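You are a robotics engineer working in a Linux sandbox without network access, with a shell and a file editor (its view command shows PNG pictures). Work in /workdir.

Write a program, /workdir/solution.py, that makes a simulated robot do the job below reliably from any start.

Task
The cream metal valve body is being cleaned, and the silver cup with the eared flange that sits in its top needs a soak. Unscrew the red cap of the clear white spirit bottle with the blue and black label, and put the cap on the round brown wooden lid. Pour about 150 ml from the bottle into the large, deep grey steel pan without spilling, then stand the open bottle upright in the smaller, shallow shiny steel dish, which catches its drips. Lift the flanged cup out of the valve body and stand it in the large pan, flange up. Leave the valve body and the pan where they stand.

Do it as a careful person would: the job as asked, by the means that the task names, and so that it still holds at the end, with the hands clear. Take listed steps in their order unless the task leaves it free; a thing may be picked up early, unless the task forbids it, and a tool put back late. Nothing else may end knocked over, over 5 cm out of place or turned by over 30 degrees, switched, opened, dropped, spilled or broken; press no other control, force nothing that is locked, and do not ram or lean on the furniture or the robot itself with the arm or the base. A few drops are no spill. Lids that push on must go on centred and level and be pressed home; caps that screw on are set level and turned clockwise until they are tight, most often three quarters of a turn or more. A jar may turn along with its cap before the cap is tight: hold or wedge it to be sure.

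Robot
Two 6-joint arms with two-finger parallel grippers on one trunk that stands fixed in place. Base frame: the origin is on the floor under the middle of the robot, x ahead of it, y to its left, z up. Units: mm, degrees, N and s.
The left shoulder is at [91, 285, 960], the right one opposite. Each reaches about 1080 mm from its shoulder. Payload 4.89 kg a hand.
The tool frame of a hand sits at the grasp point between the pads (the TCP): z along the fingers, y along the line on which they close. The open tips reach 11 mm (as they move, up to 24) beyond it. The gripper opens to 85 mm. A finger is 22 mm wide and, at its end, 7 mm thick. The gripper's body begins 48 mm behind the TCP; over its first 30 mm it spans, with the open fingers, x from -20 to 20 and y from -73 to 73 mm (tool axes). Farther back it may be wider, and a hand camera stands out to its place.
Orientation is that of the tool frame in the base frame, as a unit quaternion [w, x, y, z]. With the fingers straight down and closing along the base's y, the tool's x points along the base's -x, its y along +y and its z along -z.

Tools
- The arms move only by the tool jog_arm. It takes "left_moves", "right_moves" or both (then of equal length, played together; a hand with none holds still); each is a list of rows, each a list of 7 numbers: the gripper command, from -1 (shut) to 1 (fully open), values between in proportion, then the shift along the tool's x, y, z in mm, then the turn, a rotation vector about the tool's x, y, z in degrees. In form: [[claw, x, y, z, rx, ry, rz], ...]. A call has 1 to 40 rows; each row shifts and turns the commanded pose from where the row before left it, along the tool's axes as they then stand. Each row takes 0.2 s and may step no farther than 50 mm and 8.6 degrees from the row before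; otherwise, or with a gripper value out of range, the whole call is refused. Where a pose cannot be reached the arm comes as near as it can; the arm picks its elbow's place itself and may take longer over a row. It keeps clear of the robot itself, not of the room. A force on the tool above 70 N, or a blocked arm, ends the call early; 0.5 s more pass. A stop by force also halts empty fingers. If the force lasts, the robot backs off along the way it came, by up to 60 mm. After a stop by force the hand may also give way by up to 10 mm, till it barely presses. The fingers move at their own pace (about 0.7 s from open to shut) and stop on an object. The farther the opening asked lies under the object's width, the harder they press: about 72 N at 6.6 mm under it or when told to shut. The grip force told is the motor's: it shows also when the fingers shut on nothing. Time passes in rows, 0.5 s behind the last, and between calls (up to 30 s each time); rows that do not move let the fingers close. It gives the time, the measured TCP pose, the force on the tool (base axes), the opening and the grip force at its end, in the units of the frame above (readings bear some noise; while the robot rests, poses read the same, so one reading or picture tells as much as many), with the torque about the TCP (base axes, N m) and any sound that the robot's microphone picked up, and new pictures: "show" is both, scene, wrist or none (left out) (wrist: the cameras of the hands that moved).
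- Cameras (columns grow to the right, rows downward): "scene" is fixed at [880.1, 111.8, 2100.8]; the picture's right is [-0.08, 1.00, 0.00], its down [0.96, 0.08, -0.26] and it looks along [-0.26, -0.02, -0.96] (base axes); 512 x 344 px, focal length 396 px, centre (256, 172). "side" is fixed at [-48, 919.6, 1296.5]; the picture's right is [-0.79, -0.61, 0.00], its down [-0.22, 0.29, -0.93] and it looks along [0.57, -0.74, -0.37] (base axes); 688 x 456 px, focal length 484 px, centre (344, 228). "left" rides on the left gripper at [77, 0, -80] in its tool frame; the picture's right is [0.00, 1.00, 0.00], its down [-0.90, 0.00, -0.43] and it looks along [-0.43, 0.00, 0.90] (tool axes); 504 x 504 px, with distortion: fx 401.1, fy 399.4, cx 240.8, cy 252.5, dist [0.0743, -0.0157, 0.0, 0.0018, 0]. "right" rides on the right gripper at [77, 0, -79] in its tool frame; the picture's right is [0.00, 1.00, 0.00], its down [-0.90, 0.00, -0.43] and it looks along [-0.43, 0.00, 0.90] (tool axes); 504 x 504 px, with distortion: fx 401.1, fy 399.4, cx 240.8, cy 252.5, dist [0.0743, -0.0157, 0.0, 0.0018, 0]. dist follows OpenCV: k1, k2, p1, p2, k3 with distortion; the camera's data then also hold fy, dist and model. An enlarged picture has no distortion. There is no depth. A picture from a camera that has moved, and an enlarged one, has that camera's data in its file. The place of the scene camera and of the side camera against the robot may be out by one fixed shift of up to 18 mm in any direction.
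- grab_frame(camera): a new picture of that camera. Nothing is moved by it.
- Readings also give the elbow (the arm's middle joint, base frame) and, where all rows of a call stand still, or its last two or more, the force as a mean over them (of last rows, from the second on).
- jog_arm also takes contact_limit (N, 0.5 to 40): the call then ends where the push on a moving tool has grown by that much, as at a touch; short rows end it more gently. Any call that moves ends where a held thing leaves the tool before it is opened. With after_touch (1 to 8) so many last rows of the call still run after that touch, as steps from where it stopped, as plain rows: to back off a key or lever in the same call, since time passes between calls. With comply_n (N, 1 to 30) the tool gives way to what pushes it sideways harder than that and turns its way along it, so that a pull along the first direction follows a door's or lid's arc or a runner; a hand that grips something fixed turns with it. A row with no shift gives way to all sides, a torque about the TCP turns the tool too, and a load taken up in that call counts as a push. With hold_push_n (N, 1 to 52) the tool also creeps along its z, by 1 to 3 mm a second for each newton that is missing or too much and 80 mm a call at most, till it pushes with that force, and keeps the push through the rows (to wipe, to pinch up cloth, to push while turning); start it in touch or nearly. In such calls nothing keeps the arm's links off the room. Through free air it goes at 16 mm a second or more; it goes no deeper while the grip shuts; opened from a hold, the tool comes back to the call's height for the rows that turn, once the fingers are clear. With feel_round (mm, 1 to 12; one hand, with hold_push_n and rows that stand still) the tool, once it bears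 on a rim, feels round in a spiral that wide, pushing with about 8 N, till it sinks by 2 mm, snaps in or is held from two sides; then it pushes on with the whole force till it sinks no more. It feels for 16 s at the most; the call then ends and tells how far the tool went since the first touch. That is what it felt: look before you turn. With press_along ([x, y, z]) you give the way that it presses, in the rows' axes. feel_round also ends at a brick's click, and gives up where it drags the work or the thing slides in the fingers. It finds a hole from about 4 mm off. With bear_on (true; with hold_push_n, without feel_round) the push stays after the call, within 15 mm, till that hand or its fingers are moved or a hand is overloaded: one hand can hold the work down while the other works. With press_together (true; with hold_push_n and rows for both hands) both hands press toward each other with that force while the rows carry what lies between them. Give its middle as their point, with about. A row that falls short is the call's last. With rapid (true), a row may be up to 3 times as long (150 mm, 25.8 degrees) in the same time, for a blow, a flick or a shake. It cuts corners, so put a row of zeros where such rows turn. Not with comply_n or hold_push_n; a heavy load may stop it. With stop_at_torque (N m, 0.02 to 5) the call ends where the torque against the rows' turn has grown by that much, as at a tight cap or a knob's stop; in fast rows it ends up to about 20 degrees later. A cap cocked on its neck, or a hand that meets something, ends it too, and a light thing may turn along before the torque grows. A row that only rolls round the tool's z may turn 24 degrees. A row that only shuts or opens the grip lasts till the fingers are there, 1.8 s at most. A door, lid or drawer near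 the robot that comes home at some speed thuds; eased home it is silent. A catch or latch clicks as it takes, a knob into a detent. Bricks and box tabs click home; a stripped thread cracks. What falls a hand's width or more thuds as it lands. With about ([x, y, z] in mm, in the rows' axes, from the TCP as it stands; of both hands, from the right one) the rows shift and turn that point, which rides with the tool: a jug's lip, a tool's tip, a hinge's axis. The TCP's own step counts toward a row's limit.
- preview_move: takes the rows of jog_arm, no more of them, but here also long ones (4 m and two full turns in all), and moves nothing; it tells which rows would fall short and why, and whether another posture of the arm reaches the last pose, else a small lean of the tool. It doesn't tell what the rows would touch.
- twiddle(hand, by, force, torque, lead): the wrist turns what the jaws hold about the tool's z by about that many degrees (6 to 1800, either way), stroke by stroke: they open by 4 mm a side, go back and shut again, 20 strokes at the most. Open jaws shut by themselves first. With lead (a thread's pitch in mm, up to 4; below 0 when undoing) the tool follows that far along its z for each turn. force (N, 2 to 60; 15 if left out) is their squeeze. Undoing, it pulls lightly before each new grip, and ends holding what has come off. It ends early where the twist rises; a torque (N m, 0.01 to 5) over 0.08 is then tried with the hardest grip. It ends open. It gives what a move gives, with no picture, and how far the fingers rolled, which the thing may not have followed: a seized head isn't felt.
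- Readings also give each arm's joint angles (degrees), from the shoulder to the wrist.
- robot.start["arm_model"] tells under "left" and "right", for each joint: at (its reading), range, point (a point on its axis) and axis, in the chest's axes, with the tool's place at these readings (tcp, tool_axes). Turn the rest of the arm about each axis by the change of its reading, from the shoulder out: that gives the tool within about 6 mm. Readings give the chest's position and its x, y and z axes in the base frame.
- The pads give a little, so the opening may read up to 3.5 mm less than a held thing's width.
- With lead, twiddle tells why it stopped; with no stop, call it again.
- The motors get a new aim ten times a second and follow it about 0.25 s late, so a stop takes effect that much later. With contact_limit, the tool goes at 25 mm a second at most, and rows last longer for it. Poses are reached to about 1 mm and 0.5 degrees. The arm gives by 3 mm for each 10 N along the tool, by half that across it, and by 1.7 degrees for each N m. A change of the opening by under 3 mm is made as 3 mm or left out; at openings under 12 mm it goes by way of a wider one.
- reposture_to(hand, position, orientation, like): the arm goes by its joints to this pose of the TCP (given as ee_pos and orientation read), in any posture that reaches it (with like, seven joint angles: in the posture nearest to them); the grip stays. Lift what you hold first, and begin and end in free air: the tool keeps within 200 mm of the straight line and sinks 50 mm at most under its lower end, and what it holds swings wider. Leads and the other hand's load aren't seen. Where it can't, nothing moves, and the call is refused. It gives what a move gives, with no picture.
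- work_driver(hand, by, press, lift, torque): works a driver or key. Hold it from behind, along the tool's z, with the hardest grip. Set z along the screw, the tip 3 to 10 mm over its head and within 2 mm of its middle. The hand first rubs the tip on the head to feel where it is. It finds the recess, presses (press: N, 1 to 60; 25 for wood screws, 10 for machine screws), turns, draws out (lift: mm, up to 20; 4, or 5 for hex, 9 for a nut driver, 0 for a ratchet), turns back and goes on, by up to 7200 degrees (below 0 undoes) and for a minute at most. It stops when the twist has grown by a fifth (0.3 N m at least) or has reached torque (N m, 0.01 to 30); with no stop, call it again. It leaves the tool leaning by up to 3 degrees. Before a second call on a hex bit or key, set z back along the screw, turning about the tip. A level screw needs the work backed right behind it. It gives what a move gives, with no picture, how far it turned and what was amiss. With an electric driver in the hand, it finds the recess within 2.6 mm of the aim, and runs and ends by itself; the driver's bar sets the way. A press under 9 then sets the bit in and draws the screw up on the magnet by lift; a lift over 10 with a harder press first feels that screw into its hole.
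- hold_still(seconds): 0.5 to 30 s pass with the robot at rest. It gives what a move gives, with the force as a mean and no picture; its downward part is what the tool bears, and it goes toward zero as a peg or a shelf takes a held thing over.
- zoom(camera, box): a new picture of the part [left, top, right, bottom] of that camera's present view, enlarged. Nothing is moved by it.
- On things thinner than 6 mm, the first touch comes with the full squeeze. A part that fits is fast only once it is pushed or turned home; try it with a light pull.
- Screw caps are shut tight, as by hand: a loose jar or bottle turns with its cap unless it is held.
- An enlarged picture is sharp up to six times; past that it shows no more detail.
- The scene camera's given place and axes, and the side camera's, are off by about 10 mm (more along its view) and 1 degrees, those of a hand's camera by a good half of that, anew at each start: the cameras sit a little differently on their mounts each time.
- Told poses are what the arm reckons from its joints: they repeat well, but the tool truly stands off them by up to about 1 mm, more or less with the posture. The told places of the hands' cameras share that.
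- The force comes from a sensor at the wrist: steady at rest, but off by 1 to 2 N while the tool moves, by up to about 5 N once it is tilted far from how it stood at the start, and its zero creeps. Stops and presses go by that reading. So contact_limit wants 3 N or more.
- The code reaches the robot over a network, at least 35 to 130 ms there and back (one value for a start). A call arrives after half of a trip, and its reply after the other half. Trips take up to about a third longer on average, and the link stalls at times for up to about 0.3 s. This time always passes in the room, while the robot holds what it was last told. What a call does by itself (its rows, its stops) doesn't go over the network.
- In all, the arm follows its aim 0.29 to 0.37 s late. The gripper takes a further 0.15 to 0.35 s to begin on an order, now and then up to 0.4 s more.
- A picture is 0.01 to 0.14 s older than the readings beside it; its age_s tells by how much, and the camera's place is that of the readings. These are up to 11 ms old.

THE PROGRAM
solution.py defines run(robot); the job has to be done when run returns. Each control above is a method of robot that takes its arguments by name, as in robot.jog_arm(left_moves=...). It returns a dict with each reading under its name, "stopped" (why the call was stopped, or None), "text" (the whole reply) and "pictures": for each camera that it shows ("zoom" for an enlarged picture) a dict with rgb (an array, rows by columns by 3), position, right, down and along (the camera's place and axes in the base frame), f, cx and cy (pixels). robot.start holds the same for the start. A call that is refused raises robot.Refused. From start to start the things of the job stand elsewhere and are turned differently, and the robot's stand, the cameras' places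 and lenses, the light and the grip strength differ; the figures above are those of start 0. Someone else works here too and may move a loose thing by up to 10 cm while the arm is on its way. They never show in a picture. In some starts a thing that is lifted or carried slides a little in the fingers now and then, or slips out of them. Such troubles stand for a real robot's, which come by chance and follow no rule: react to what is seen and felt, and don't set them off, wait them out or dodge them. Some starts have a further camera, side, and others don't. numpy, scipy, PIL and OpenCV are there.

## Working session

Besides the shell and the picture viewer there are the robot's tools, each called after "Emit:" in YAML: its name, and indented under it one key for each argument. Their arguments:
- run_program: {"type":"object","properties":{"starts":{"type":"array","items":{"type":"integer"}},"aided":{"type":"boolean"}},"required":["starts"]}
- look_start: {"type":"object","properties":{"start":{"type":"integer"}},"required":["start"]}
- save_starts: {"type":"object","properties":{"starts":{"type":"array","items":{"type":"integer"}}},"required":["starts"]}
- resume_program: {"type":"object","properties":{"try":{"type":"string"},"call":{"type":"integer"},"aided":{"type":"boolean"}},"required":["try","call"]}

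Start 0 reads:
t: 0.0
left_ee_pos: [490.3, 380.5, 1199.4]
left_orientation: [0.0, 0.0, 1.0, 0.0]
left_wrist_force: [0.0, 0.0, 0.0]
left_moment: [0.0, 0.0, 0.0]
left_width: 85.1
left_grip_force: 0.0
left_joint angles: [-12.8, -10.3, 0.0, 91.1, 80.8, 90.0, -12.8]
left_elbow: [-12.9, 396.1, 1378.0]
right_ee_pos: [384.8, -49.9, 1210.3]
right_orientation: [0.0, 0.0, 1.0, 0.0]
right_wrist_force: [0.0, 0.0, 0.0]
right_moment: [0.0, 0.0, 0.0]
right_width: 85.1
right_grip_force: 0.0
right_joint angles: [32.9, -1.7, 0.0, 81.7, 80.1, 90.0, 32.9]
right_elbow: [46.1, -421.0, 1384.8]
chest position: [0.1, -0.1, 959.9]
chest axes: [[1.0, -0.0002, 0.0], [0.0002, 1.0, 0.0], [0.0, 0.0, 1.0]]
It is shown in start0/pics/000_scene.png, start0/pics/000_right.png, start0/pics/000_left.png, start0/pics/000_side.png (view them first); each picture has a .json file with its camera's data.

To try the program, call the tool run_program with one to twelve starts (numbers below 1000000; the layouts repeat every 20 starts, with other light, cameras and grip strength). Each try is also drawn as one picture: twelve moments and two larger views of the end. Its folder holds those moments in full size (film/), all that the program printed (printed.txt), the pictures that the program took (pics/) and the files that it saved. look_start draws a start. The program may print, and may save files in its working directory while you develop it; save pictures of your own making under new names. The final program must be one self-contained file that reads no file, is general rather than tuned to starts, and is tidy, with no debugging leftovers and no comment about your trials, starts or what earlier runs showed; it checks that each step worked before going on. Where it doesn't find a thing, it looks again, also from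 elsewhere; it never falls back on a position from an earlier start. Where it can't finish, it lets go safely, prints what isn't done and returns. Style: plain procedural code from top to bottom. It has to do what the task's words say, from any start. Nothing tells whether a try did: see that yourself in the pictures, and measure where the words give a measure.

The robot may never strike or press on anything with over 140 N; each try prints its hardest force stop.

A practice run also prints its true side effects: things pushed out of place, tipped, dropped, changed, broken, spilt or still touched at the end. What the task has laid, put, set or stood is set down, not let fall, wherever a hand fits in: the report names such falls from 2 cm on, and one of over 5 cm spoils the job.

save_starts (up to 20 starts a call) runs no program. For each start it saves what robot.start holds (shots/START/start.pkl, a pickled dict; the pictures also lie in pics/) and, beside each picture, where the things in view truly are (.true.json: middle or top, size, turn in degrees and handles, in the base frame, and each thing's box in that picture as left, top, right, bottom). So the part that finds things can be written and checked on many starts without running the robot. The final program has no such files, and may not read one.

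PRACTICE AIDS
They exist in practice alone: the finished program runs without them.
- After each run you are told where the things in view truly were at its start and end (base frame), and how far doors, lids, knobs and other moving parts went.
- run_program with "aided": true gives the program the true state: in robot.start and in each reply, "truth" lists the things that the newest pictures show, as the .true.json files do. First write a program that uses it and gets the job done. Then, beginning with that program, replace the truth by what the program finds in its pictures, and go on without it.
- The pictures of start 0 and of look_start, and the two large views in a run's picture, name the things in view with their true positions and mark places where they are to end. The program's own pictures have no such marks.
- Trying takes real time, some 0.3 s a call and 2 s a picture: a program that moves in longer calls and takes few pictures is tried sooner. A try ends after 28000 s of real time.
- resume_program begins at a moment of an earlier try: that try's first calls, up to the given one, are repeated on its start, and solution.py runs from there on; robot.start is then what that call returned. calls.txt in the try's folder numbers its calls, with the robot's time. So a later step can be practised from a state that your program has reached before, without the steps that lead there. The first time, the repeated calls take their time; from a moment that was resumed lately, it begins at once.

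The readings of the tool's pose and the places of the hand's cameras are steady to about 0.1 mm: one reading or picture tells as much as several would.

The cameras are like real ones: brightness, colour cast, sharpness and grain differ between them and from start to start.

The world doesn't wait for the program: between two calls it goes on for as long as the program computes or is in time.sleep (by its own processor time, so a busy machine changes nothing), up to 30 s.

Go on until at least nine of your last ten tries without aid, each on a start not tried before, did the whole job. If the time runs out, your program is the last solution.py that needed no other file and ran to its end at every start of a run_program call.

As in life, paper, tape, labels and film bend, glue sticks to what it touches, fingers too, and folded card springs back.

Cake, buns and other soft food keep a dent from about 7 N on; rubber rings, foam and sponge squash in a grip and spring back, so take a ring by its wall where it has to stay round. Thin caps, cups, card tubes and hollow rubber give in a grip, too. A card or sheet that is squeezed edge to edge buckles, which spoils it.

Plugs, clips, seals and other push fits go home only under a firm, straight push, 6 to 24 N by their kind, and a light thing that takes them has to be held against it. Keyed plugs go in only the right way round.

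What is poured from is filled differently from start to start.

```bash
cd /workdir; ls -laR . | head -50; cat start0/pics/*.json; nproc; free -g; python3 -c "import cv2, scipy, numpy; print(cv2.__version__, scipy.__version__, numpy.__version__)"
```

```text
.:
total 16
drwxr-xr-x  4 agent agent 4096 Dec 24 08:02 .
drwxr-xr-x 22 root  root  4096 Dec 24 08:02 ..
drwxr-xr-x  2 agent agent 4096 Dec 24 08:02 pics
drwxr-xr-x  3 agent agent 4096 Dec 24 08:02 start0

./pics:
total 8
drwxr-xr-x 2 agent agent 4096 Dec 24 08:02 .
drwxr-xr-x 4 agent agent 4096 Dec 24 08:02 ..

./start0:
total 12
drwxr-xr-x 3 agent agent 4096 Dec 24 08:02 .
drwxr-xr-x 4 agent agent 4096 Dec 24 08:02 ..
drwxr-xr-x 2 agent agent 4096 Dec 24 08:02 pics

./start0/pics:
total 1564
drwxr-xr-x 2 agent agent   4096 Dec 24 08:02 .
drwxr-xr-x 3 agent agent   4096 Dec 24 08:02 ..
-rw-r--r-- 1 agent agent    268 Jan  1  1970 000_left.json
-rw-r--r-- 1 agent agent 343874 Jan  1  1970 000_left.png
-rw-r--r-- 1 agent agent    267 Jan  1  1970 000_right.json
-rw-r--r-- 1 agent agent 386102 Jan  1  1970 000_right.png
-rw-r--r-- 1 agent agent    195 Jan  1  1970 000_scene.json
-rw-r--r-- 1 agent agent 343002 Jan  1  1970 000_scene.png
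-rw-r--r-- 1 agent agent    195 Jan  1  1970 000_side.json
-rw-r--r-- 1 agent agent 497350 Jan  1  1970 000_side.png
{"position": [412.0, 380.0, 1279.6], "right": [-0.0021, 1.0, 0.0001], "down": [0.9017, 0.0019, 0.4325], "along": [0.4325, 0.0009, -0.9017], "f": 401.1, "cx": 240.8, "cy": 252.5, "fy": 399.4, "dist": [0.0743, -0.0157, 0.0, 0.0018, 0], "model": "radial", "age_s": 0.031}{"position": [308.1, -50.7, 1289.8], "right": [-0.002, 1.0, -0.0001], "down": [0.9017, 0.0018, 0.4322], "along": [0.4322, 0.0008, -0.9017], "f": 401.1, "cx": 240.8, "cy": 252.5, "fy": 399.4, "dist": [0.0743, -0.0157, 0.0, 0.0018, 0], "model": "radial", "age_s": 0.04}{"position": [880.1, 111.8, 2100.8], "right": [-0.0818, 0.9967, 0.0], "down": [0.9616, 0.0789, -0.2628], "along": [-0.262, -0.0215, -0.9648], "f": 396.0, "cx": 256.0, "cy": 172.0, "age_s": 0.066}{"position": [-48.0, 919.6, 1296.5], "right": [-0.7941, -0.6078, 0.0], "down": [-0.223, 0.2914, -0.9303], "along": [0.5654, -0.7387, -0.3669], "f": 484.0, "cx": 344.0, "cy": 228.0, "age_s": 0.07}2
               total        used        free      shared  buff/cache   available
Mem:               3           0           3           0           0           3
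Swap:              0           0           0
4.12.0 1.16.1 2.3.5
```

View /workdir/start0/pics/000_scene.png

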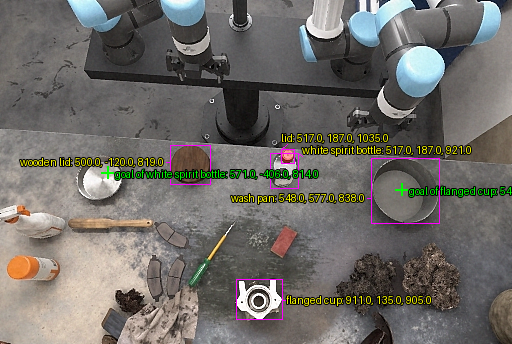

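View /workdir/start0/pics/000_side.png

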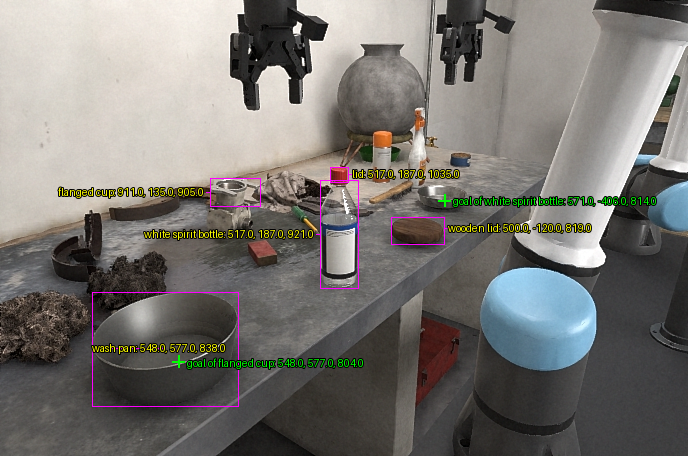

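View /workdir/start0/pics/000_left.png

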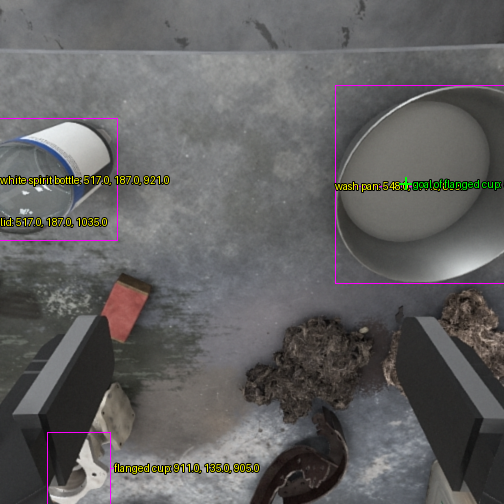

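View /workdir/start0/pics/000_right.png

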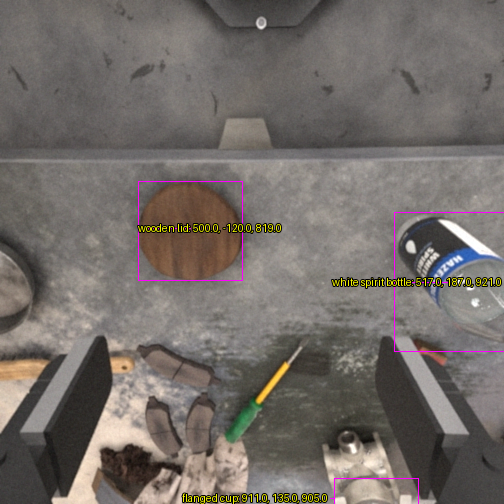

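Emit:
save_starts:
  starts: [0,1,2,3,4,5,6,7,8,9,10,11,12,13,14,15,16,17,18,19]

```text
shots/0: start.pkl, pics/000_scene.true.json, pics/000_right.true.json, pics/000_left.true.json, pics/000_side.true.json
shots/1: start.pkl, pics/000_scene.true.json, pics/000_right.true.json, pics/000_left.true.json, pics/000_side.true.json
shots/2: start.pkl, pics/000_scene.true.json, pics/000_right.true.json, pics/000_left.true.json, pics/000_side.true.json
shots/3: start.pkl, pics/000_scene.true.json, pics/000_right.true.json, pics/000_left.true.json, pics/000_side.true.json
shots/4: start.pkl, pics/000_scene.true.json, pics/000_right.true.json, pics/000_left.true.json, pics/000_side.true.json
shots/5: start.pkl, pics/000_scene.true.json, pics/000_right.true.json, pics/000_left.true.json, pics/000_side.true.json
shots/6: start.pkl, pics/000_scene.true.json, pics/000_right.true.json, pics/000_left.true.json, pics/000_side.true.json
shots/7: start.pkl, pics/000_scene.true.json, pics/000_right.true.json, pics/000_left.true.json, pics/000_side.true.json
shots/8: start.pkl, pics/000_scene.true.json, pics/000_right.true.json, pics/000_left.true.json, pics/000_side.true.json
shots/9: start.pkl, pics/000_scene.true.json, pics/000_right.true.json, pics/000_left.true.json, pics/000_side.true.json
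shots/10: start.pkl, pics/000_scene.true.json, pics/000_right.true.json, pics/000_left.true.json, pics/000_side.true.json
shots/11: start.pkl, pics/000_scene.true.json, pics/000_right.true.json, pics/000_left.true.json, pics/000_side.true.json
shots/12: start.pkl, pics/000_scene.true.json, pics/000_right.true.json, pics/000_left.true.json, pics/000_side.true.json
shots/13: start.pkl, pics/000_scene.true.json, pics/000_right.true.json, pics/000_left.true.json, pics/000_side.true.json
shots/14: start.pkl, pics/000_scene.true.json, pics/000_right.true.json, pics/000_left.true.json, pics/000_side.true.json
shots/15: start.pkl, pics/000_scene.true.json, pics/000_right.true.json, pics/000_left.true.json, pics/000_side.true.json
shots/16: start.pkl, pics/000_scene.true.json, pics/000_right.true.json, pics/000_left.true.json, pics/000_side.true.json
shots/17: start.pkl, pics/000_scene.true.json, pics/000_right.true.json, pics/000_left.true.json, pics/000_side.true.json
shots/18: start.pkl, pics/000_scene.true.json, pics/000_right.true.json, pics/000_left.true.json, pics/000_side.true.json
shots/19: start.pkl, pics/000_scene.true.json, pics/000_right.true.json, pics/000_left.true.json, pics/000_side.true.json
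```

```bash
cd /workdir; ls shots/0 shots/0/pics; cat shots/0/pics/000_scene.true.json; echo; python3 -c "
import pickle
d=pickle.load(open('shots/0/start.pkl','rb'))
for k,v in d.items():
    if k=='pictures':
        for c,p in v.items(): print(c,{a:(b.shape if hasattr(b,'shape') else b) for a,b in p.items()})
    else: print(k,repr(v))
"
```

```text
shots/0:
pics
start.pkl

shots/0/pics:
000_left.json
000_left.png
000_left.true.json
000_right.json
000_right.png
000_right.true.json
000_scene.json
000_scene.png
000_scene.true.json
000_side.json
000_side.png
000_side.true.json
{"time_s": 0.0, "things": [{"name": "white spirit bottle", "centre": [517.0, 187.0, 921.0], "size": [76.0, 76.0, 243.0], "yaw": -17.0, "tilt": 0, "foot_top_z": [800.0, 1043.0], "box": [270, 153, 298, 188]}, {"name": "wooden lid", "centre": [500.0, -120.0, 819.0], "size": [130.0, 130.0, 38.0], "yaw": -90.0, "tilt": 0, "foot_top_z": [800.0, 838.0], "box": [170, 145, 210, 184]}, {"name": "wash pan", "centre": [548.0, 577.0, 838.0], "size": [210.0, 205.0, 76.0], "yaw": 79.0, "tilt": 0, "foot_top_z": [800.0, 876.0], "box": [371, 158, 439, 223]}, {"name": "parts dish", "top": [571.0, -406.0, 814.0], "size": [94.0, 94.0], "yaw": 163.0}, {"name": "flanged cup", "centre": [911.0, 135.0, 905.0], "size": [128.0, 104.0, 56.0], "yaw": -82.0, "tilt": 7, "foot_top_z": [869.0, 941.0], "box": [236, 279, 282, 319]}, {"name": "wash pan", "top": [548.0, 577.0, 804.0], "size": [130.0, 130.0], "yaw": 79.0}, {"name": "lid", "centre": [517.0, 187.0, 1035.0], "size": [35.0, 35.0, 22.0], "yaw": -17.0, "tilt": 0, "foot_top_z": [1024.0, 1046.0], "box": [281, 149, 294, 163]}]}
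stopped None
text 't: 0.0\nleft_ee_pos: [490.3, 380.5, 1199.4]\nleft_orientation: [0.0, 0.0, 1.0, 0.0]\nleft_wrist_force: [0.0, 0.0, 0.0]\nleft_moment: [0.0, 0.0, 0.0]\nleft_width: 85.1\nleft_grip_force: 0.0\nleft_joint angles: [-12.8, -10.3, 0.0, 91.1, 80.8, 90.0, -12.8]\nleft_elbow: [-12.9, 396.1, 1378.0]\nright_ee_pos: [384.8, -49.9, 1210.3]\nright_orientation: [0.0, 0.0, 1.0, 0.0]\nright_wrist_force: [0.0, 0.0, 0.0]\nright_moment: [0.0, 0.0, 0.0]\nright_width: 85.1\nright_grip_force: 0.0\nright_joint angles: [32.9, -1.7, 0.0, 81.7, 80.1, 90.0, 32.9]\nright_elbow: [46.1, -421.0, 1384.8]\nchest position: [0.1, -0.1, 959.9]\nchest axes: [[1.0, -0.0002, 0.0], [0.0002, 1.0, 0.0], [0.0, 0.0, 1.0]]'
t 0.0
left_ee_pos [490.3, 380.5, 1199.4]
left_orientation [0.0, 0.0, 1.0, 0.0]
left_wrist_force [0.0, 0.0, 0.0]
left_moment [0.0, 0.0, 0.0]
left_width 85.1
left_grip_force 0.0
left_joint angles [-12.8, -10.3, 0.0, 91.1, 80.8, 90.0, -12.8]
left_elbow [-12.9, 396.1, 1378.0]
right_ee_pos [384.8, -49.9, 1210.3]
right_orientation [0.0, 0.0, 1.0, 0.0]
right_wrist_force [0.0, 0.0, 0.0]
right_moment [0.0, 0.0, 0.0]
right_width 85.1
right_grip_force 0.0
right_joint angles [32.9, -1.7, 0.0, 81.7, 80.1, 90.0, 32.9]
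right_elbow [46.1, -421.0, 1384.8]
chest position [0.1, -0.1, 959.9]
chest axes [[1.0, -0.0002, 0.0], [0.0002, 1.0, 0.0], [0.0, 0.0, 1.0]]
scene {'position': (3,), 'right': (3,), 'down': (3,), 'along': (3,), 'f': 396.0, 'cx': 256.0, 'cy': 172.0, 'age_s': 0.066, 'rgb': (344, 512, 3)}
right {'position': (3,), 'right': (3,), 'down': (3,), 'along': (3,), 'f': 401.1, 'cx': 240.8, 'cy': 252.5, 'fy': 399.4, 'dist': (5,), 'model': 'radial', 'age_s': 0.04, 'rgb': (504, 504, 3)}
left {'position': (3,), 'right': (3,), 'down': (3,), 'along': (3,), 'f': 401.1, 'cx': 240.8, 'cy': 252.5, 'fy': 399.4, 'dist': (5,), 'model': 'radial', 'age_s': 0.031, 'rgb': (504, 504, 3)}
side {'position': (3,), 'right': (3,), 'down': (3,), 'along': (3,), 'f': 484.0, 'cx': 344.0, 'cy': 228.0, 'age_s': 0.07, 'rgb': (456, 688, 3)}
arm_model {'left': {'at': [-12.82, -10.33, 0.0, 91.06, 80.76, 90.0, -12.82], 'range': [[-170.0, 170.0], [-95.0, 112.0], [0.0, 0.0], [2.0, 164.0], [-66.0, 273.0], [-170.0, 170.0], [-175.0, 175.0]], 'point': [[60.0, 420.0, 0.0], [90.6, 285.4, 0.0], [90.6, 285.4, 0.0], [-12.7, 396.3, 418.1], [364.5, 482.1, 481.2], [392.7, 358.3, 481.2], [490.2, 380.5, 381.3]], 'axis': [[0.0, 0.0, -1.0], [-0.2219, 0.9751, 0.0], [0.0, 0.0, 0.0], [-0.2219, 0.9751, 0.0], [0.2219, -0.9751, 0.0], [0.9751, 0.2219, 0.0005], [-0.0005, -0.0002, 1.0]], 'slides': [False, False, False, False, False, False, False], 'tcp': [490.3, 380.5, 239.2], 'tool_axes': [[-1.0, 0.0001, -0.0005], [0.0001, 1.0, 0.0002], [0.0005, 0.0002, -1.0]]}, 'right': {'at': [32.92, -1.66, 0.0, 81.73, 80.06, 89.98, 32.92], 'range': [[-170.0, 170.0], [-95.0, 112.0], [0.0, 0.0], [2.0, 164.0], [-66.0, 273.0], [-170.0, 170.0], [-175.0, 175.0]], 'point': [[60.0, -420.0, 0.0], [-15.0, -304.2, 0.0], [-15.0, -304.2, 0.0], [45.9, -420.8, 424.8], [370.0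, -211.0, 492.4], [300.9, -104.4, 492.4], [384.9, -50.0, 392.4]], 'axis': [[0.0, 0.0, 1.0], [-0.5435, 0.8394, 0.0], [0.0, 0.0, 0.0], [-0.5435, 0.8394, 0.0], [0.5435, -0.8394, 0.0], [-0.8394, -0.5435, 0.0001], [-0.0003, 0.0002, -1.0]], 'slides': [False, False, False, False, False, False, False], 'tcp': [384.8, -49.9, 250.3], 'tool_axes': [[-1.0, 0.0, 0.0003], [0.0, 1.0, 0.0002], [-0.0003, 0.0002, -1.0]]}}
```

```bash
cd /workdir; python3 -c "
import pickle,json,glob
for s in range(20):
    d=pickle.load(open(f'shots/{s}/start.pkl','rb'))
    T={}
    for c in ['scene','side','left','right']:
        try:
            for t in json.load(open(f'shots/{s}/pics/000_{c}.true.json'))['things']:
                T[t['name']+('_top' if 'top' in t else '')]=t
        except Exception as e: print(e)
    print(s, 'side' in d, d['left_ee_pos'], d['right_ee_pos'], d['chest position'], d['scene']['position'], d['scene']['f'], d['scene']['rgb'].shape, d['left']['rgb'].shape, d['left']['f'])
    print('    ', ' | '.join(f\"{k[:8]} {[int(x) for x in t.get('centre',t.get('top'))]} y{int(t['yaw'])}\" for k,t in sorted(T.items()) if k not in('wash pan_top','lid')))
    if s<20: print('       ', ' | '.join(f\"{[int(x) for x in t['size']]} {t.get('tilt','')} {t.get('foot_top_z','')}\" for k,t in sorted(T.items()) if k not in('wash pan_top',)))
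"
python3 -c "
from PIL import Image
import pickle
for k in range(2):
    M=Image.new('RGB',(512*3,344*4))
    for i in range(10):
        s=k*10+i
        d=pickle.load(open(f'/workdir/shots/{s}/start.pkl','rb'))
        M.paste(Image.fromarray(d['scene']['rgb']),(512*(i%3),344*(i//3)))
    M.save(f'/tmp/m{k}.png')
"
```

```text
Traceback (most recent call last):
  File "<string>", line 11, in <module>
    print(s, 'side' in d, d['left_ee_pos'], d['right_ee_pos'], d['chest position'], d['scene']['position'], d['scene']['f'], d['scene']['rgb'].shape, d['left']['rgb'].shape, d['left']['f'])
                                                                                    ~^^^^^^^^^
KeyError: 'scene'
Traceback (most recent call last):
  File "<string>", line 9, in <module>
    M.paste(Image.fromarray(d['scene']['rgb']),(512*(i%3),344*(i//3)))
                            ~^^^^^^^^^
KeyError: 'scene'
```

View /tmp/m0.png

```text
The path /tmp/m0.png does not exist. Please provide a valid path.
```

View /tmp/m1.png

```text
The path /tmp/m1.png does not exist. Please provide a valid path.
```

```bash
cd /workdir; python3 -c "
import pickle,json,glob
for s in range(20):
    d=pickle.load(open(f'shots/{s}/start.pkl','rb'));P=d['pictures']
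    T={}
    for c in ['scene','side','left','right']:
        try:
            for t in json.load(open(f'shots/{s}/pics/000_{c}.true.json'))['things']:
                T[t['name']+('_top' if 'top' in t else '')]=t
        except Exception as e: print(e)
    print(s, 'side' in P, d['left_ee_pos'], d['right_ee_pos'], d['chest position'], P['scene']['position'], P['scene']['f'], P['scene']['rgb'].shape, P['left']['rgb'].shape, P['left']['f'])
    print('    ', ' | '.join(f\"{k[:8]} {[int(x) for x in t.get('centre',t.get('top'))]} y{int(t['yaw'])}\" for k,t in sorted(T.items()) if k not in('wash pan_top','lid')))
    if s<3: print('       ', ' | '.join(f\"{[int(x) for x in t['size']]} {t.get('tilt','')} {t.get('foot_top_z','')}\" for k,t in sorted(T.items()) if k not in('wash pan_top',)))
"
python3 -c "
from PIL import Image
import pickle
for k in range(2):
    M=Image.new('RGB',(512*3,344*4))
    for i in range(10):
        s=k*10+i
        d=pickle.load(open(f'/workdir/shots/{s}/start.pkl','rb'))['pictures']
        M.paste(Image.fromarray(d['scene']['rgb']),(512*(i%3),344*(i//3)))
    M.save(f'/tmp/m{k}.png')
"
```

```text
0 True [490.3, 380.5, 1199.4] [384.8, -49.9, 1210.3] [0.1, -0.1, 959.9] [ 880.1  111.8 2100.8] 396.0 (344, 512, 3) (504, 504, 3) 401.1
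     flanged  [911, 135, 905] y-82 | parts di [571, -406, 814] y163 | wash pan [548, 577, 838] y79 | white sp [517, 187, 921] y-17 | wooden l [500, -120, 819] y-90
        [128, 104, 56] 7 [869.0, 941.0] | [35, 35, 22] 0 [1024.0, 1046.0] | [94, 94]   | [210, 205, 76] 0 [800.0, 876.0] | [76, 76, 243] 0 [800.0, 1043.0] | [130, 130, 38] 0 [800.0, 838.0]
1 True [424.1, 212.1, 1281.7] [451.3, -145.6, 1211.3] [0.0, -0.1, 960.0] [ 658.2 -320.7 1922.3] 332.9 (344, 512, 3) (504, 504, 3) 401.1
     flanged  [911, 85, 905] y-82 | parts di [557, -379, 814] y-4 | wash pan [638, 343, 838] y96 | white sp [465, 79, 921] y134 | wooden l [523, -79, 819] y31
        [128, 104, 56] 7 [869.0, 941.0] | [35, 35, 22] 0 [1024.0, 1046.0] | [94, 94]   | [210, 205, 76] 0 [800.0, 876.0] | [76, 76, 243] 0 [800.0, 1043.0] | [130, 130, 38] 0 [800.0, 838.0]
2 True [501.8, 250.2, 1185.0] [378.4, -85.2, 1232.0] [-0.1, -0.1, 959.9] [ 820.9 -252.7 1919.2] 344.5 (344, 512, 3) (504, 504, 3) 401.1
     flanged  [911, 85, 905] y-82 | parts di [561, -369, 814] y-22 | sanding  [732, 155, 813] y-28 | wash pan [568, 361, 838] y-81 | white sp [497, -4, 921] y132 | wooden l [500, -170, 819] y-90
        [128, 104, 56] 7 [869.0, 941.0] | [35, 35, 22] 0 [1024.0, 1046.0] | [94, 94]   | [95, 47, 26] 0 [800.0, 826.0] | [210, 205, 76] 0 [800.0, 876.0] | [76, 76, 243] 0 [800.0, 1043.0] | [130, 130, 38] 0 [800.0, 838.0]
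3 True [451.8, 332.4, 1270.8] [381.8, -68.1, 1209.3] [-0.0, -0.1, 960.1] [ 865.2  -83.6 2008.6] 326.9 (344, 512, 3) (504, 504, 3) 401.1
     flanged  [961, 135, 905] y-82 | parts di [565, -307, 814] y163 | wash pan [675, 411, 838] y-174 | white sp [662, 234, 921] y7 | wooden l [630, 72, 819] y-3
4 True [450.3, 334.3, 1231.6] [383.6, -59.2, 1248.0] [-0.1, 0.1, 960.0] [ 912.6 -113.2 1962.6] 301.0 (344, 512, 3) (504, 504, 3) 401.1
     flanged  [911, 85, 905] y-82 | parts di [486, -310, 814] y-8 | wash pan [490, 378, 838] y-2 | white sp [569, 100, 921] y49 | wooden l [525, -53, 819] y81
5 True [434.8, 481.9, 1280.6] [387.8, -9.4, 1217.4] [-0.2, -0.2, 960.0] [ 783.1 -245.4 2046.5] 351.6 (344, 512, 3) (504, 504, 3) 401.1
     flanged  [911, 135, 905] y-82 | parts di [489, -368, 814] y-158 | wash pan [506, 487, 838] y17 | white sp [581, 241, 921] y-50 | wooden l [521, -6, 819] y-82
6 True [418.7, 222.2, 1281.6] [513.6, -224.3, 1174.8] [-0.1, -0.1, 960.1] [ 539.5 -143.3 1984.6] 346.9 (344, 512, 3) (504, 504, 3) 401.1Traceback (most recent call last):
  File "<string>", line 12, in <module>
    print('    ', ' | '.join(f"{k[:8]} {[int(x) for x in t.get('centre',t.get('top'))]} y{int(t['yaw'])}" for k,t in sorted(T.items()) if k not in('wash pan_top','lid')))
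                  ~~~~~~~~~~^^^^^^^^^^^^^^^^^^^^^^^^^^^^^^^^^^^^^^^^^^^^^^^^^^^^^^^^^^^^^^^^^^^^^^^^^^^^^^^^^^^^^^^^^^^^^^^^^^^^^^^^^^^^^^^^^^^^^^^^^^^^^^^^^^^^^^^^^^^^^
  File "<string>", line 12, in <genexpr>
    print('    ', ' | '.join(f"{k[:8]} {[int(x) for x in t.get('centre',t.get('top'))]} y{int(t['yaw'])}" for k,t in sorted(T.items()) if k not in('wash pan_top','lid')))
                                                                                              ~^^^^^^^
KeyError: 'yaw'
```

View /tmp/m0.png

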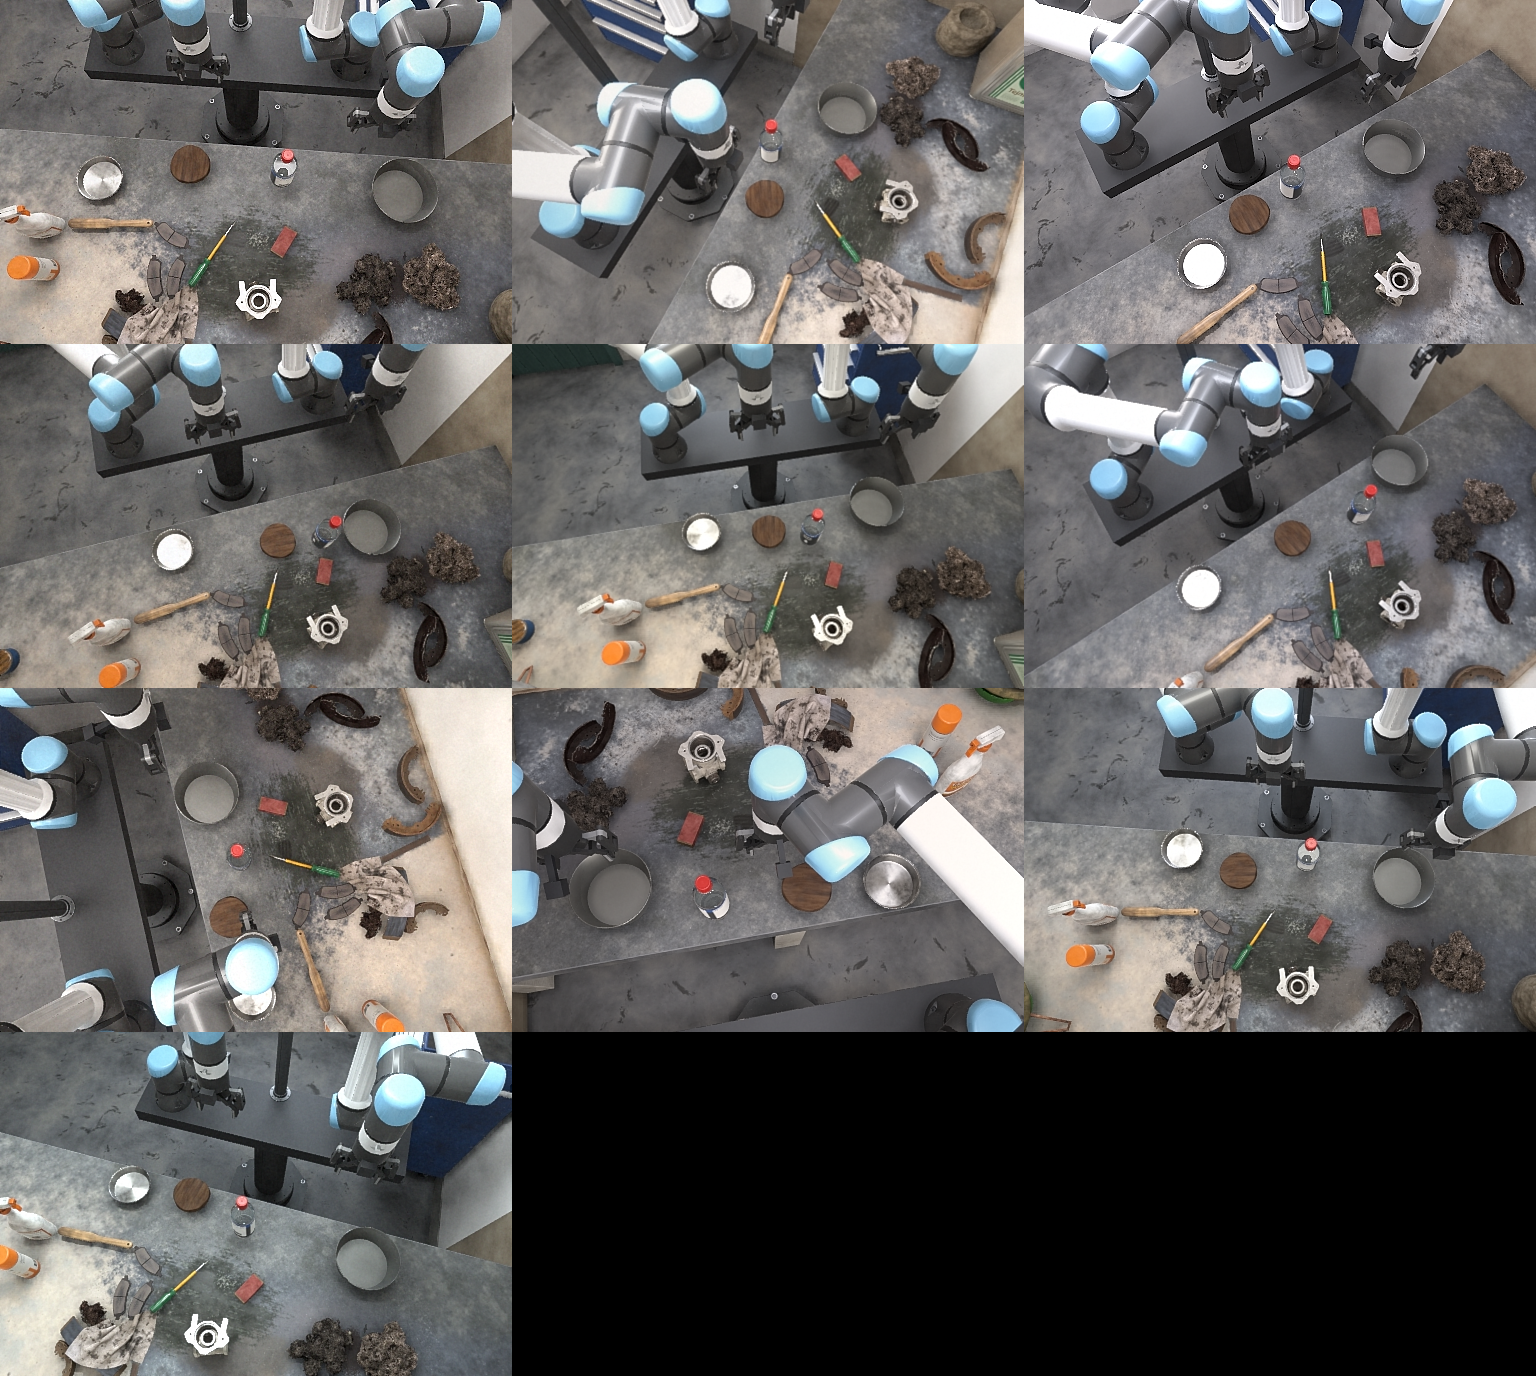

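View /tmp/m1.png

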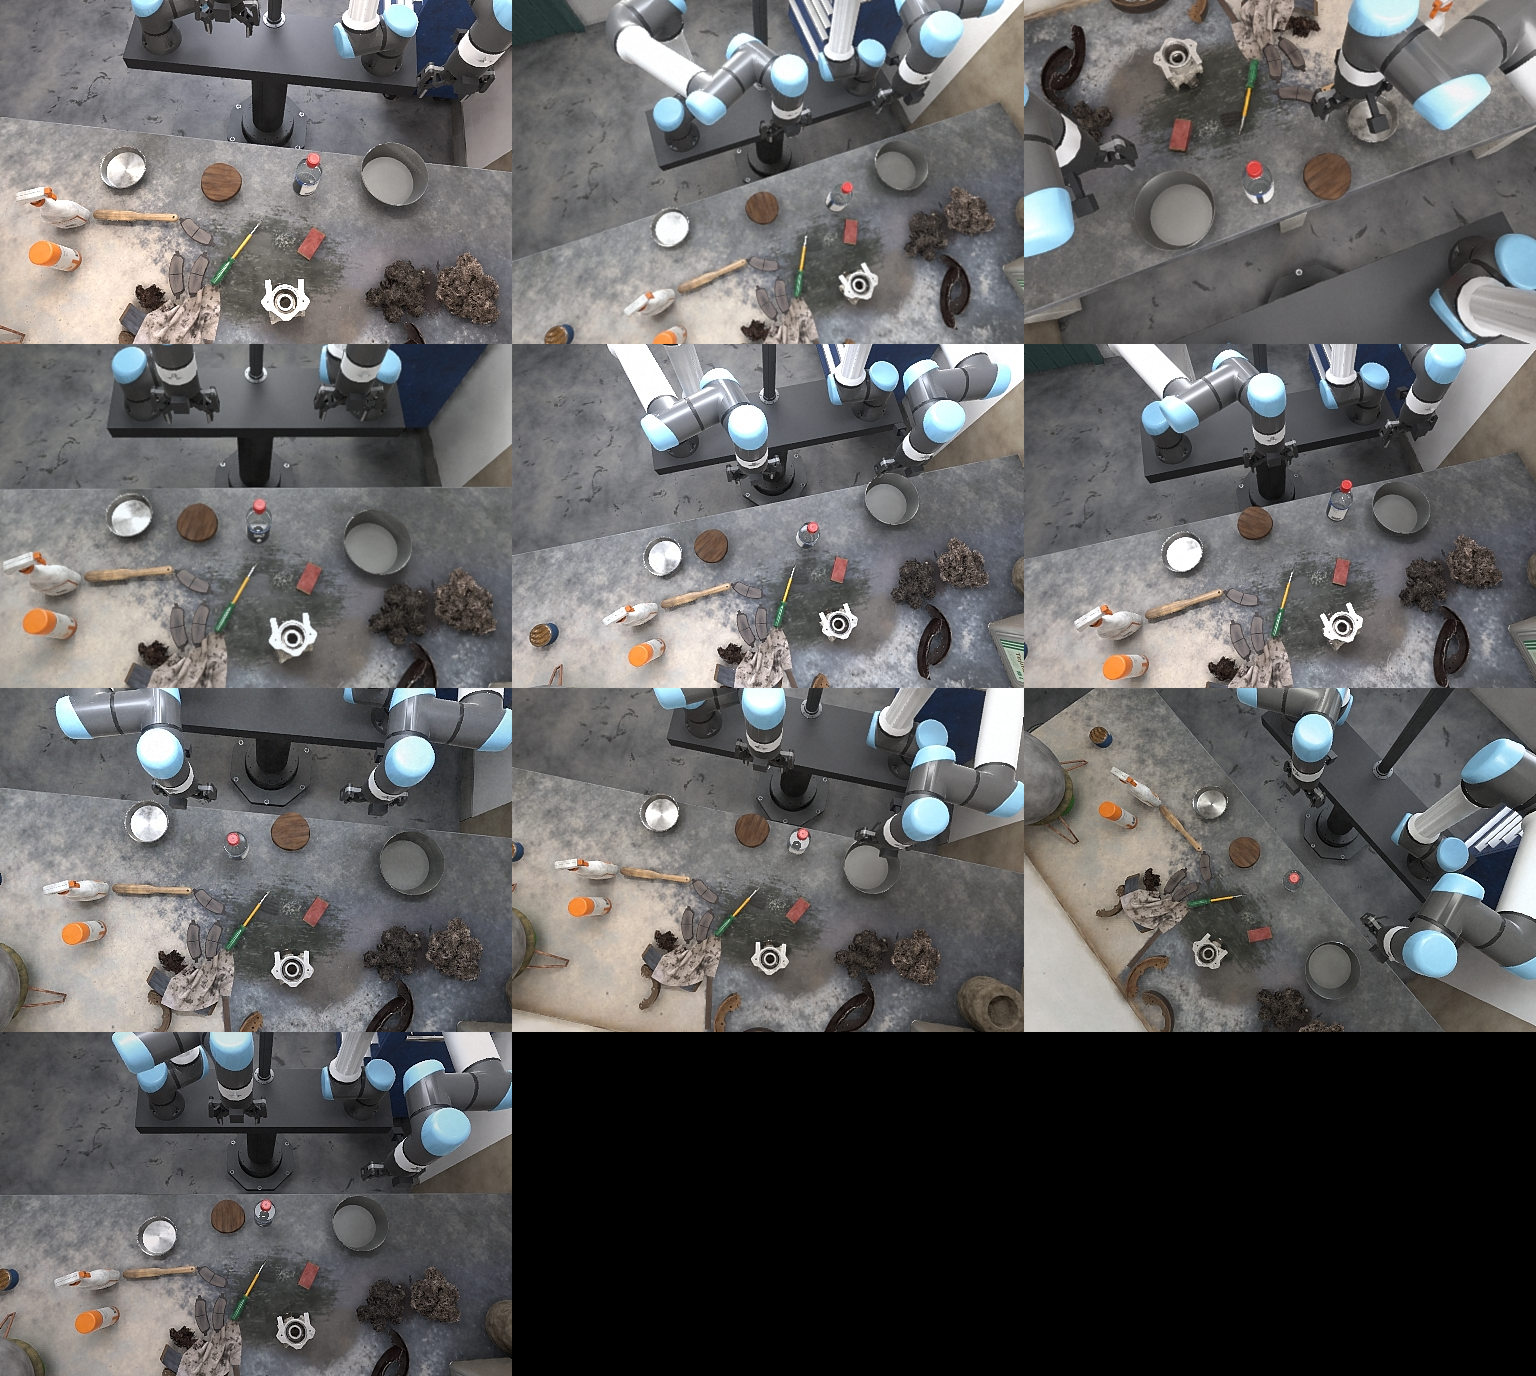

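```bash
cd /workdir; mkdir -p dev; cat > dev/common.py <<'E'
import pickle,json,glob,os
import numpy as np
def load(s):
    d=pickle.load(open(f'/workdir/shots/{s}/start.pkl','rb'))
    T={}
    for c in ['scene','side','left','right']:
        f=f'/workdir/shots/{s}/pics/000_{c}.true.json'
        if os.path.exists(f):
            for t in json.load(open(f))['things']:
                T[t['name']+('_top' if 'top' in t else '')]=t
    return d,T
E
cd dev; python3 -c "
from common import *
for s in range(20):
    d,T=load(s);P=d['pictures']
    print(s, int('side' in P), ' | '.join(f\"{k[:4]} {[int(x) for x in t.get('centre',t.get('top',[0]))][:3]}\" for k,t in sorted(T.items()) if k not in('wash pan_top','lid')), T['flanged cup']['yaw'], np.round(d['left_ee_pos']), np.round(d['right_ee_pos']))
d,T=load(6)
print(T)
"
```

```text
0 1 flan [911, 135, 905] | part [571, -406, 814] | wash [548, 577, 838] | whit [517, 187, 921] | wood [500, -120, 819] -82.0 [ 490.  380. 1199.] [ 385.  -50. 1210.]
1 1 flan [911, 85, 905] | part [557, -379, 814] | wash [638, 343, 838] | whit [465, 79, 921] | wood [523, -79, 819] -82.0 [ 424.  212. 1282.] [ 451. -146. 1211.]
2 1 flan [911, 85, 905] | part [561, -369, 814] | sand [732, 155, 813] | wash [568, 361, 838] | whit [497, -4, 921] | wood [500, -170, 819] -82.0 [ 502.  250. 1185.] [ 378.  -85. 1232.]
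3 1 flan [961, 135, 905] | part [565, -307, 814] | wash [675, 411, 838] | whit [662, 234, 921] | wood [630, 72, 819] -82.0 [ 452.  332. 1271.] [ 382.  -68. 1209.]
4 1 flan [911, 85, 905] | part [486, -310, 814] | wash [490, 378, 838] | whit [569, 100, 921] | wood [525, -53, 819] -82.0 [ 450.  334. 1232.] [ 384.  -59. 1248.]
5 1 flan [911, 135, 905] | part [489, -368, 814] | wash [506, 487, 838] | whit [581, 241, 921] | wood [521, -6, 819] -82.0 [ 435.  482. 1281.] [ 388.   -9. 1217.]
6 1 brak [688, -205, 806] | degr [677, -566, 1025] | flan [861, 85, 905] | part [457, -426, 814] | stee [457, -426, 821] | wash [477, 239, 838] | whit [529, 6, 921] | wire [665, -400, 820] | wood [450, -170, 819] -82.0 [ 419.  222. 1282.] [ 514. -224. 1175.]
7 1 brak [688, -205, 806] | flan [861, 85, 905] | part [434, -350, 814] | sand [682, 155, 813] | wash [535, 369, 838] | whit [455, 117, 921] | wood [460, -130, 819] -82.0 [ 476.  294. 1236.] [ 473.  -42. 1154.]
8 1 flan [911, 35, 905] | part [485, -402, 814] | wash [541, 375, 838] | whit [496, 44, 921] | wood [550, -194, 819] -82.0 [ 531.  314. 1200.] [ 382.  -67. 1205.]
9 1 flan [911, 35, 905] | part [497, -414, 814] | wash [540, 450, 838] | whit [533, 27, 921] | wood [468, -190, 819] -82.0 [ 470.  306. 1247.] [ 380.  -79. 1242.]
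10 1 flan [961, 135, 905] | part [610, -424, 814] | wash [542, 442, 838] | whit [596, 169, 921] | wood [620, -101, 819] -82.0 [ 474.  433. 1222.] [ 380.  -77. 1259.]
11 1 flan [861, 35, 905] | part [439, -555, 814] | wash [506, 387, 838] | whit [554, 92, 921] | wood [481, -191, 819] -82.0 [ 414.  232. 1276.] [ 380.  -78. 1234.]
12 1 flan [861, 135, 905] | part [530, -320, 814] | stee [530, -320, 821] | wash [466, 272, 838] | whit [447, 48, 921] | wood [419, -140, 819] -82.0 [ 475.  297. 1231.] [ 450. -150. 1201.]
13 1 flan [911, 85, 905] | part [524, -417, 814] | wash [630, 365, 838] | whit [581, -1, 921] | wood [549, -197, 819] -82.0 [ 434.  194. 1233.] [ 444. -167. 1239.]
14 1 flan [911, 35, 905] | part [543, -550, 814] | wash [509, 364, 838] | whit [589, 6, 921] | wood [541, -362, 819] -82.0 [ 498.  258. 1182.] [ 449. -152. 1222.]
15 1 flan [911, 35, 905] | part [532, -432, 814] | wash [562, 379, 838] | whit [508, 155, 921] | wood [481, -156, 819] -82.0 [ 474.  300. 1191.] [ 468.  -80. 1184.]
16 1 degr [777, -516, 1025] | flan [961, 135, 905] | part [538, -395, 814] | stee [538, -395, 821] | wash [592, 494, 838] | whit [600, -77, 921] | wood [521, 96, 819] -82.0 [ 500.  254. 1187.] [ 529. -184. 1189.]
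17 1 flan [911, 35, 905] | part [478, -489, 814] | wash [514, 335, 838] | whit [489, 52, 921] | wood [468, -129, 819] -82.0 [ 503.  247. 1184.] [ 376.  -96. 1253.]
18 1 flan [961, 135, 905] | part [597, -357, 814] | wash [645, 482, 838] | whit [548, 129, 921] | wood [619, -97, 819] -82.0 [ 496.  398. 1240.] [ 386.  -36. 1233.]
19 1 flan [961, 85, 905] | part [633, -413, 814] | wash [593, 347, 838] | whit [562, -11, 921] | wood [558, -150, 819] -82.0 [ 520.  303. 1190.] [ 378.  -90. 1244.]
{'white spirit bottle': {'name': 'white spirit bottle', 'centre': [529.0, 6.0, 921.0], 'size': [76.0, 76.0, 243.0], 'yaw': 12.0, 'tilt': 0, 'foot_top_z': [800.0, 1043.0], 'box': [408, 117, 508, 237]}, 'wooden lid': {'name': 'wooden lid', 'centre': [450.0, -170.0, 819.0], 'size': [130.0, 130.0, 38.0], 'yaw': -90.0, 'tilt': 0, 'foot_top_z': [800.0, 838.0], 'box': [226, -1, 361, 147]}, 'wash pan': {'name': 'wash pan', 'centre': [477.0, 239.0, 838.0], 'size': [210.0, 205.0, 76.0], 'yaw': 105.0, 'tilt': 0, 'foot_top_z': [800.0, 876.0]}, 'parts dish_top': {'name': 'parts dish', 'top': [457.0, -426.0, 814.0], 'size': [94.0, 94.0], 'yaw': -24.0}, 'flanged cup': {'name': 'flanged cup', 'centre': [861.0, 85.0, 905.0], 'size': [128.0, 104.0, 56.0], 'yaw': -82.0, 'tilt': 7, 'foot_top_z': [869.0, 941.0], 'box': [472, 408, 510, 440]}, 'wash pan_top': {'name': 'wash pan', 'top': [477.0, 239.0, 804.0], 'size': [130.0, 130.0], 'yaw': 105.0}, 'lid': {'name': 'lid', 'centre': [529.0, 6.0, 1035.0], 'size': [35.0, 35.0, 22.0], 'yaw': 12.0, 'tilt': 0, 'foot_top_z': [1024.0, 1046.0]}, 'degreaser spray trigger': {'name': 'degreaser spray trigger', 'centre': [677.0, -566.0, 1025.0], 'handles': [[675.0, -559.0, 1020.0]], 'moves': 'turns', 'axis': [-0.94, -0.34, 0.0], 'pivot': [679.0, -570.0, 1048.0], 'now': -0.0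, 'shut_open': [0.0, 20.0]}, 'brake pad': {'name': 'brake pad', 'centre': [688.0, -205.0, 806.0], 'size': [144.0, 48.0, 12.0], 'yaw': -120.0, 'tilt': 0, 'foot_top_z': [800.0, 812.0], 'box': [204, 247, 303, 303]}, 'steel parts dish': {'name': 'steel parts dish', 'centre': [457.0, -426.0, 821.0], 'size': [150.0, 146.0, 42.0], 'yaw': -24.0, 'tilt': 0, 'foot_top_z': [800.0, 842.0], 'box': [-28, -7, 108, 167]}, 'wire brush': {'name': 'wire brush', 'centre': [665.0, -400.0, 820.0], 'size': [266.0, 30.0, 40.0], 'yaw': -86.0, 'tilt': 0, 'foot_top_z': [800.0, 840.0], 'handles': [[660.0, -324.0, 833.0]], 'box': [-16, 254, 207, 291]}}
```

```bash
cd /workdir; cat > dev/base.py <<'E'
import numpy as np, cv2, pickle
from scipy.spatial.transform import Rotation as Rot

Z = np.array([0., 0., 1.])
S = {}

def note(r):
    S.update({k: v for k, v in r.items() if k != "pictures"})
    return r

def pose(h):
    w, x, y, z = S[h + "_orientation"]
    return np.array(S[h + "_ee_pos"], float), Rot.from_quat([x, y, z, w]).as_matrix()

def rot(axis, deg):
    return Rot.from_rotvec(np.radians(deg) * np.asarray(axis, float)).as_matrix()

def down(yaw=0., pitch=0.):
    return rot(Z, yaw) @ np.diag([-1., 1., -1.]) @ rot([0, 1, 0], pitch)

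def level(az):
    z = np.array([np.cos(np.radians(az)), np.sin(np.radians(az)), 0])
    return np.column_stack([Z, np.cross(z, Z), z])

CL = {"left": 1., "right": 1.}

def rows_to(p0, R0, p1, R1, claw, mm=45., deg=8.):
    rv = Rot.from_matrix(R0.T @ R1).as_rotvec(degrees=True)
    n = int(max(1, np.ceil(np.linalg.norm(p1 - p0) / mm), np.ceil(np.linalg.norm(rv) / deg)))
    out = []
    for i in range(n):
        R = R0 @ Rot.from_rotvec(rv * i / n, degrees=True).as_matrix()
        out.append([claw, *(R.T @ (p1 - p0) / n), *(rv / n)])
    return [[float(v) for v in r] for r in out]

def move(robot, h, p=None, R=None, mm=45., deg=8., **kw):
    p0, R0 = pose(h)
    p = p0 if p is None else np.array(p, float)
    R = R0 if R is None else R
    rows = rows_to(p0, R0, p, R, CL[h], mm, deg)
    for i in range(0, len(rows), 40):
        r = note(robot.jog_arm(**{h + "_moves": rows[i:i + 40]}, **kw))
        if r["stopped"]:
            print("STOPPED", r["stopped"])
            break
    p1, R1 = pose(h)
    print("move", h, np.round(p, 1), "err", np.round(p1 - p, 1), round(np.degrees(Rot.from_matrix(R1.T @ R).magnitude()), 2), S[h + "_joint angles"], 't', S['t'], 'F', S[h+'_wrist_force'], S[h+'_moment'], 'w', S[h+'_width'])
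    return r

def grip(robot, h, width, n=1):
    CL[h] = float(np.clip(width / 42.5 - 1, -1, 1))
    r = note(robot.jog_arm(**{h + "_moves": [[CL[h], 0, 0, 0, 0, 0, 0]] * n}))
    print("grip", h, width, S[h + "_width"], S[h + "_grip_force"], S[h+'_wrist_force'], S[h+'_moment'], S['t'])
    return r

def truth(r):
    return {t['name'] + ('_top' if 'top' in t else ''): t for t in r.get('truth', [])}

SHOTS = []
def shot(robot, cam, box=None):
    r = robot.grab_frame(camera=cam) if box is None else robot.zoom(camera=cam, box=box)
    pic = r['pictures'][cam if box is None else 'zoom']
    SHOTS.append(dict(pic=pic, cam=cam, S=dict(S), truth=r.get('truth')))
    pickle.dump(SHOTS, open('shots.pkl', 'wb'))
    return r
E
cat dev/base.py > solution.py; cat >> solution.py <<'E'

def run(robot):
    note(robot.start)
    print(robot.start['truth'])
    T = truth(robot.start)
    c = np.array(T['flanged cup']['centre'])
    r = move(robot, 'left', [c[0]-100, c[1], 1150], down(0, 0))
    print(r['text']); print(list(r.keys()))
    r = shot(robot, 'left'); print(r['text'], list(r.keys()), r.get('truth'))
    move(robot, 'left', [c[0]-20, c[1], 1040], down(0, 0))
    shot(robot, 'left')
    move(robot, 'left', [c[0]+60, c[1], 1060], down(0, 25))
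    shot(robot, 'left')
    r = shot(robot, 'left', [100, 100, 400, 400]); print(r['text'], r['pictures']['zoom']['rgb'].shape)
    move(robot, 'left', [c[0]-20, c[1], 1040], down(-80, 0))
    shot(robot, 'left')
    move(robot, 'left', [c[0]-20, c[1]+100, 1020], down(-80, 40))
    shot(robot, 'left')
    move(robot, 'left', [c[0]-100, c[1]+200, 1200], down(0, 0))
    shot(robot, 'side', [180, 150, 290, 260])
    shot(robot, 'side', [270, 160, 410, 300])
    for i in range(4):
        r = note(robot.hold_still(seconds=[1, 3, 10, 30][i])); print(r['text'])
E
```

```text
(no output)
```

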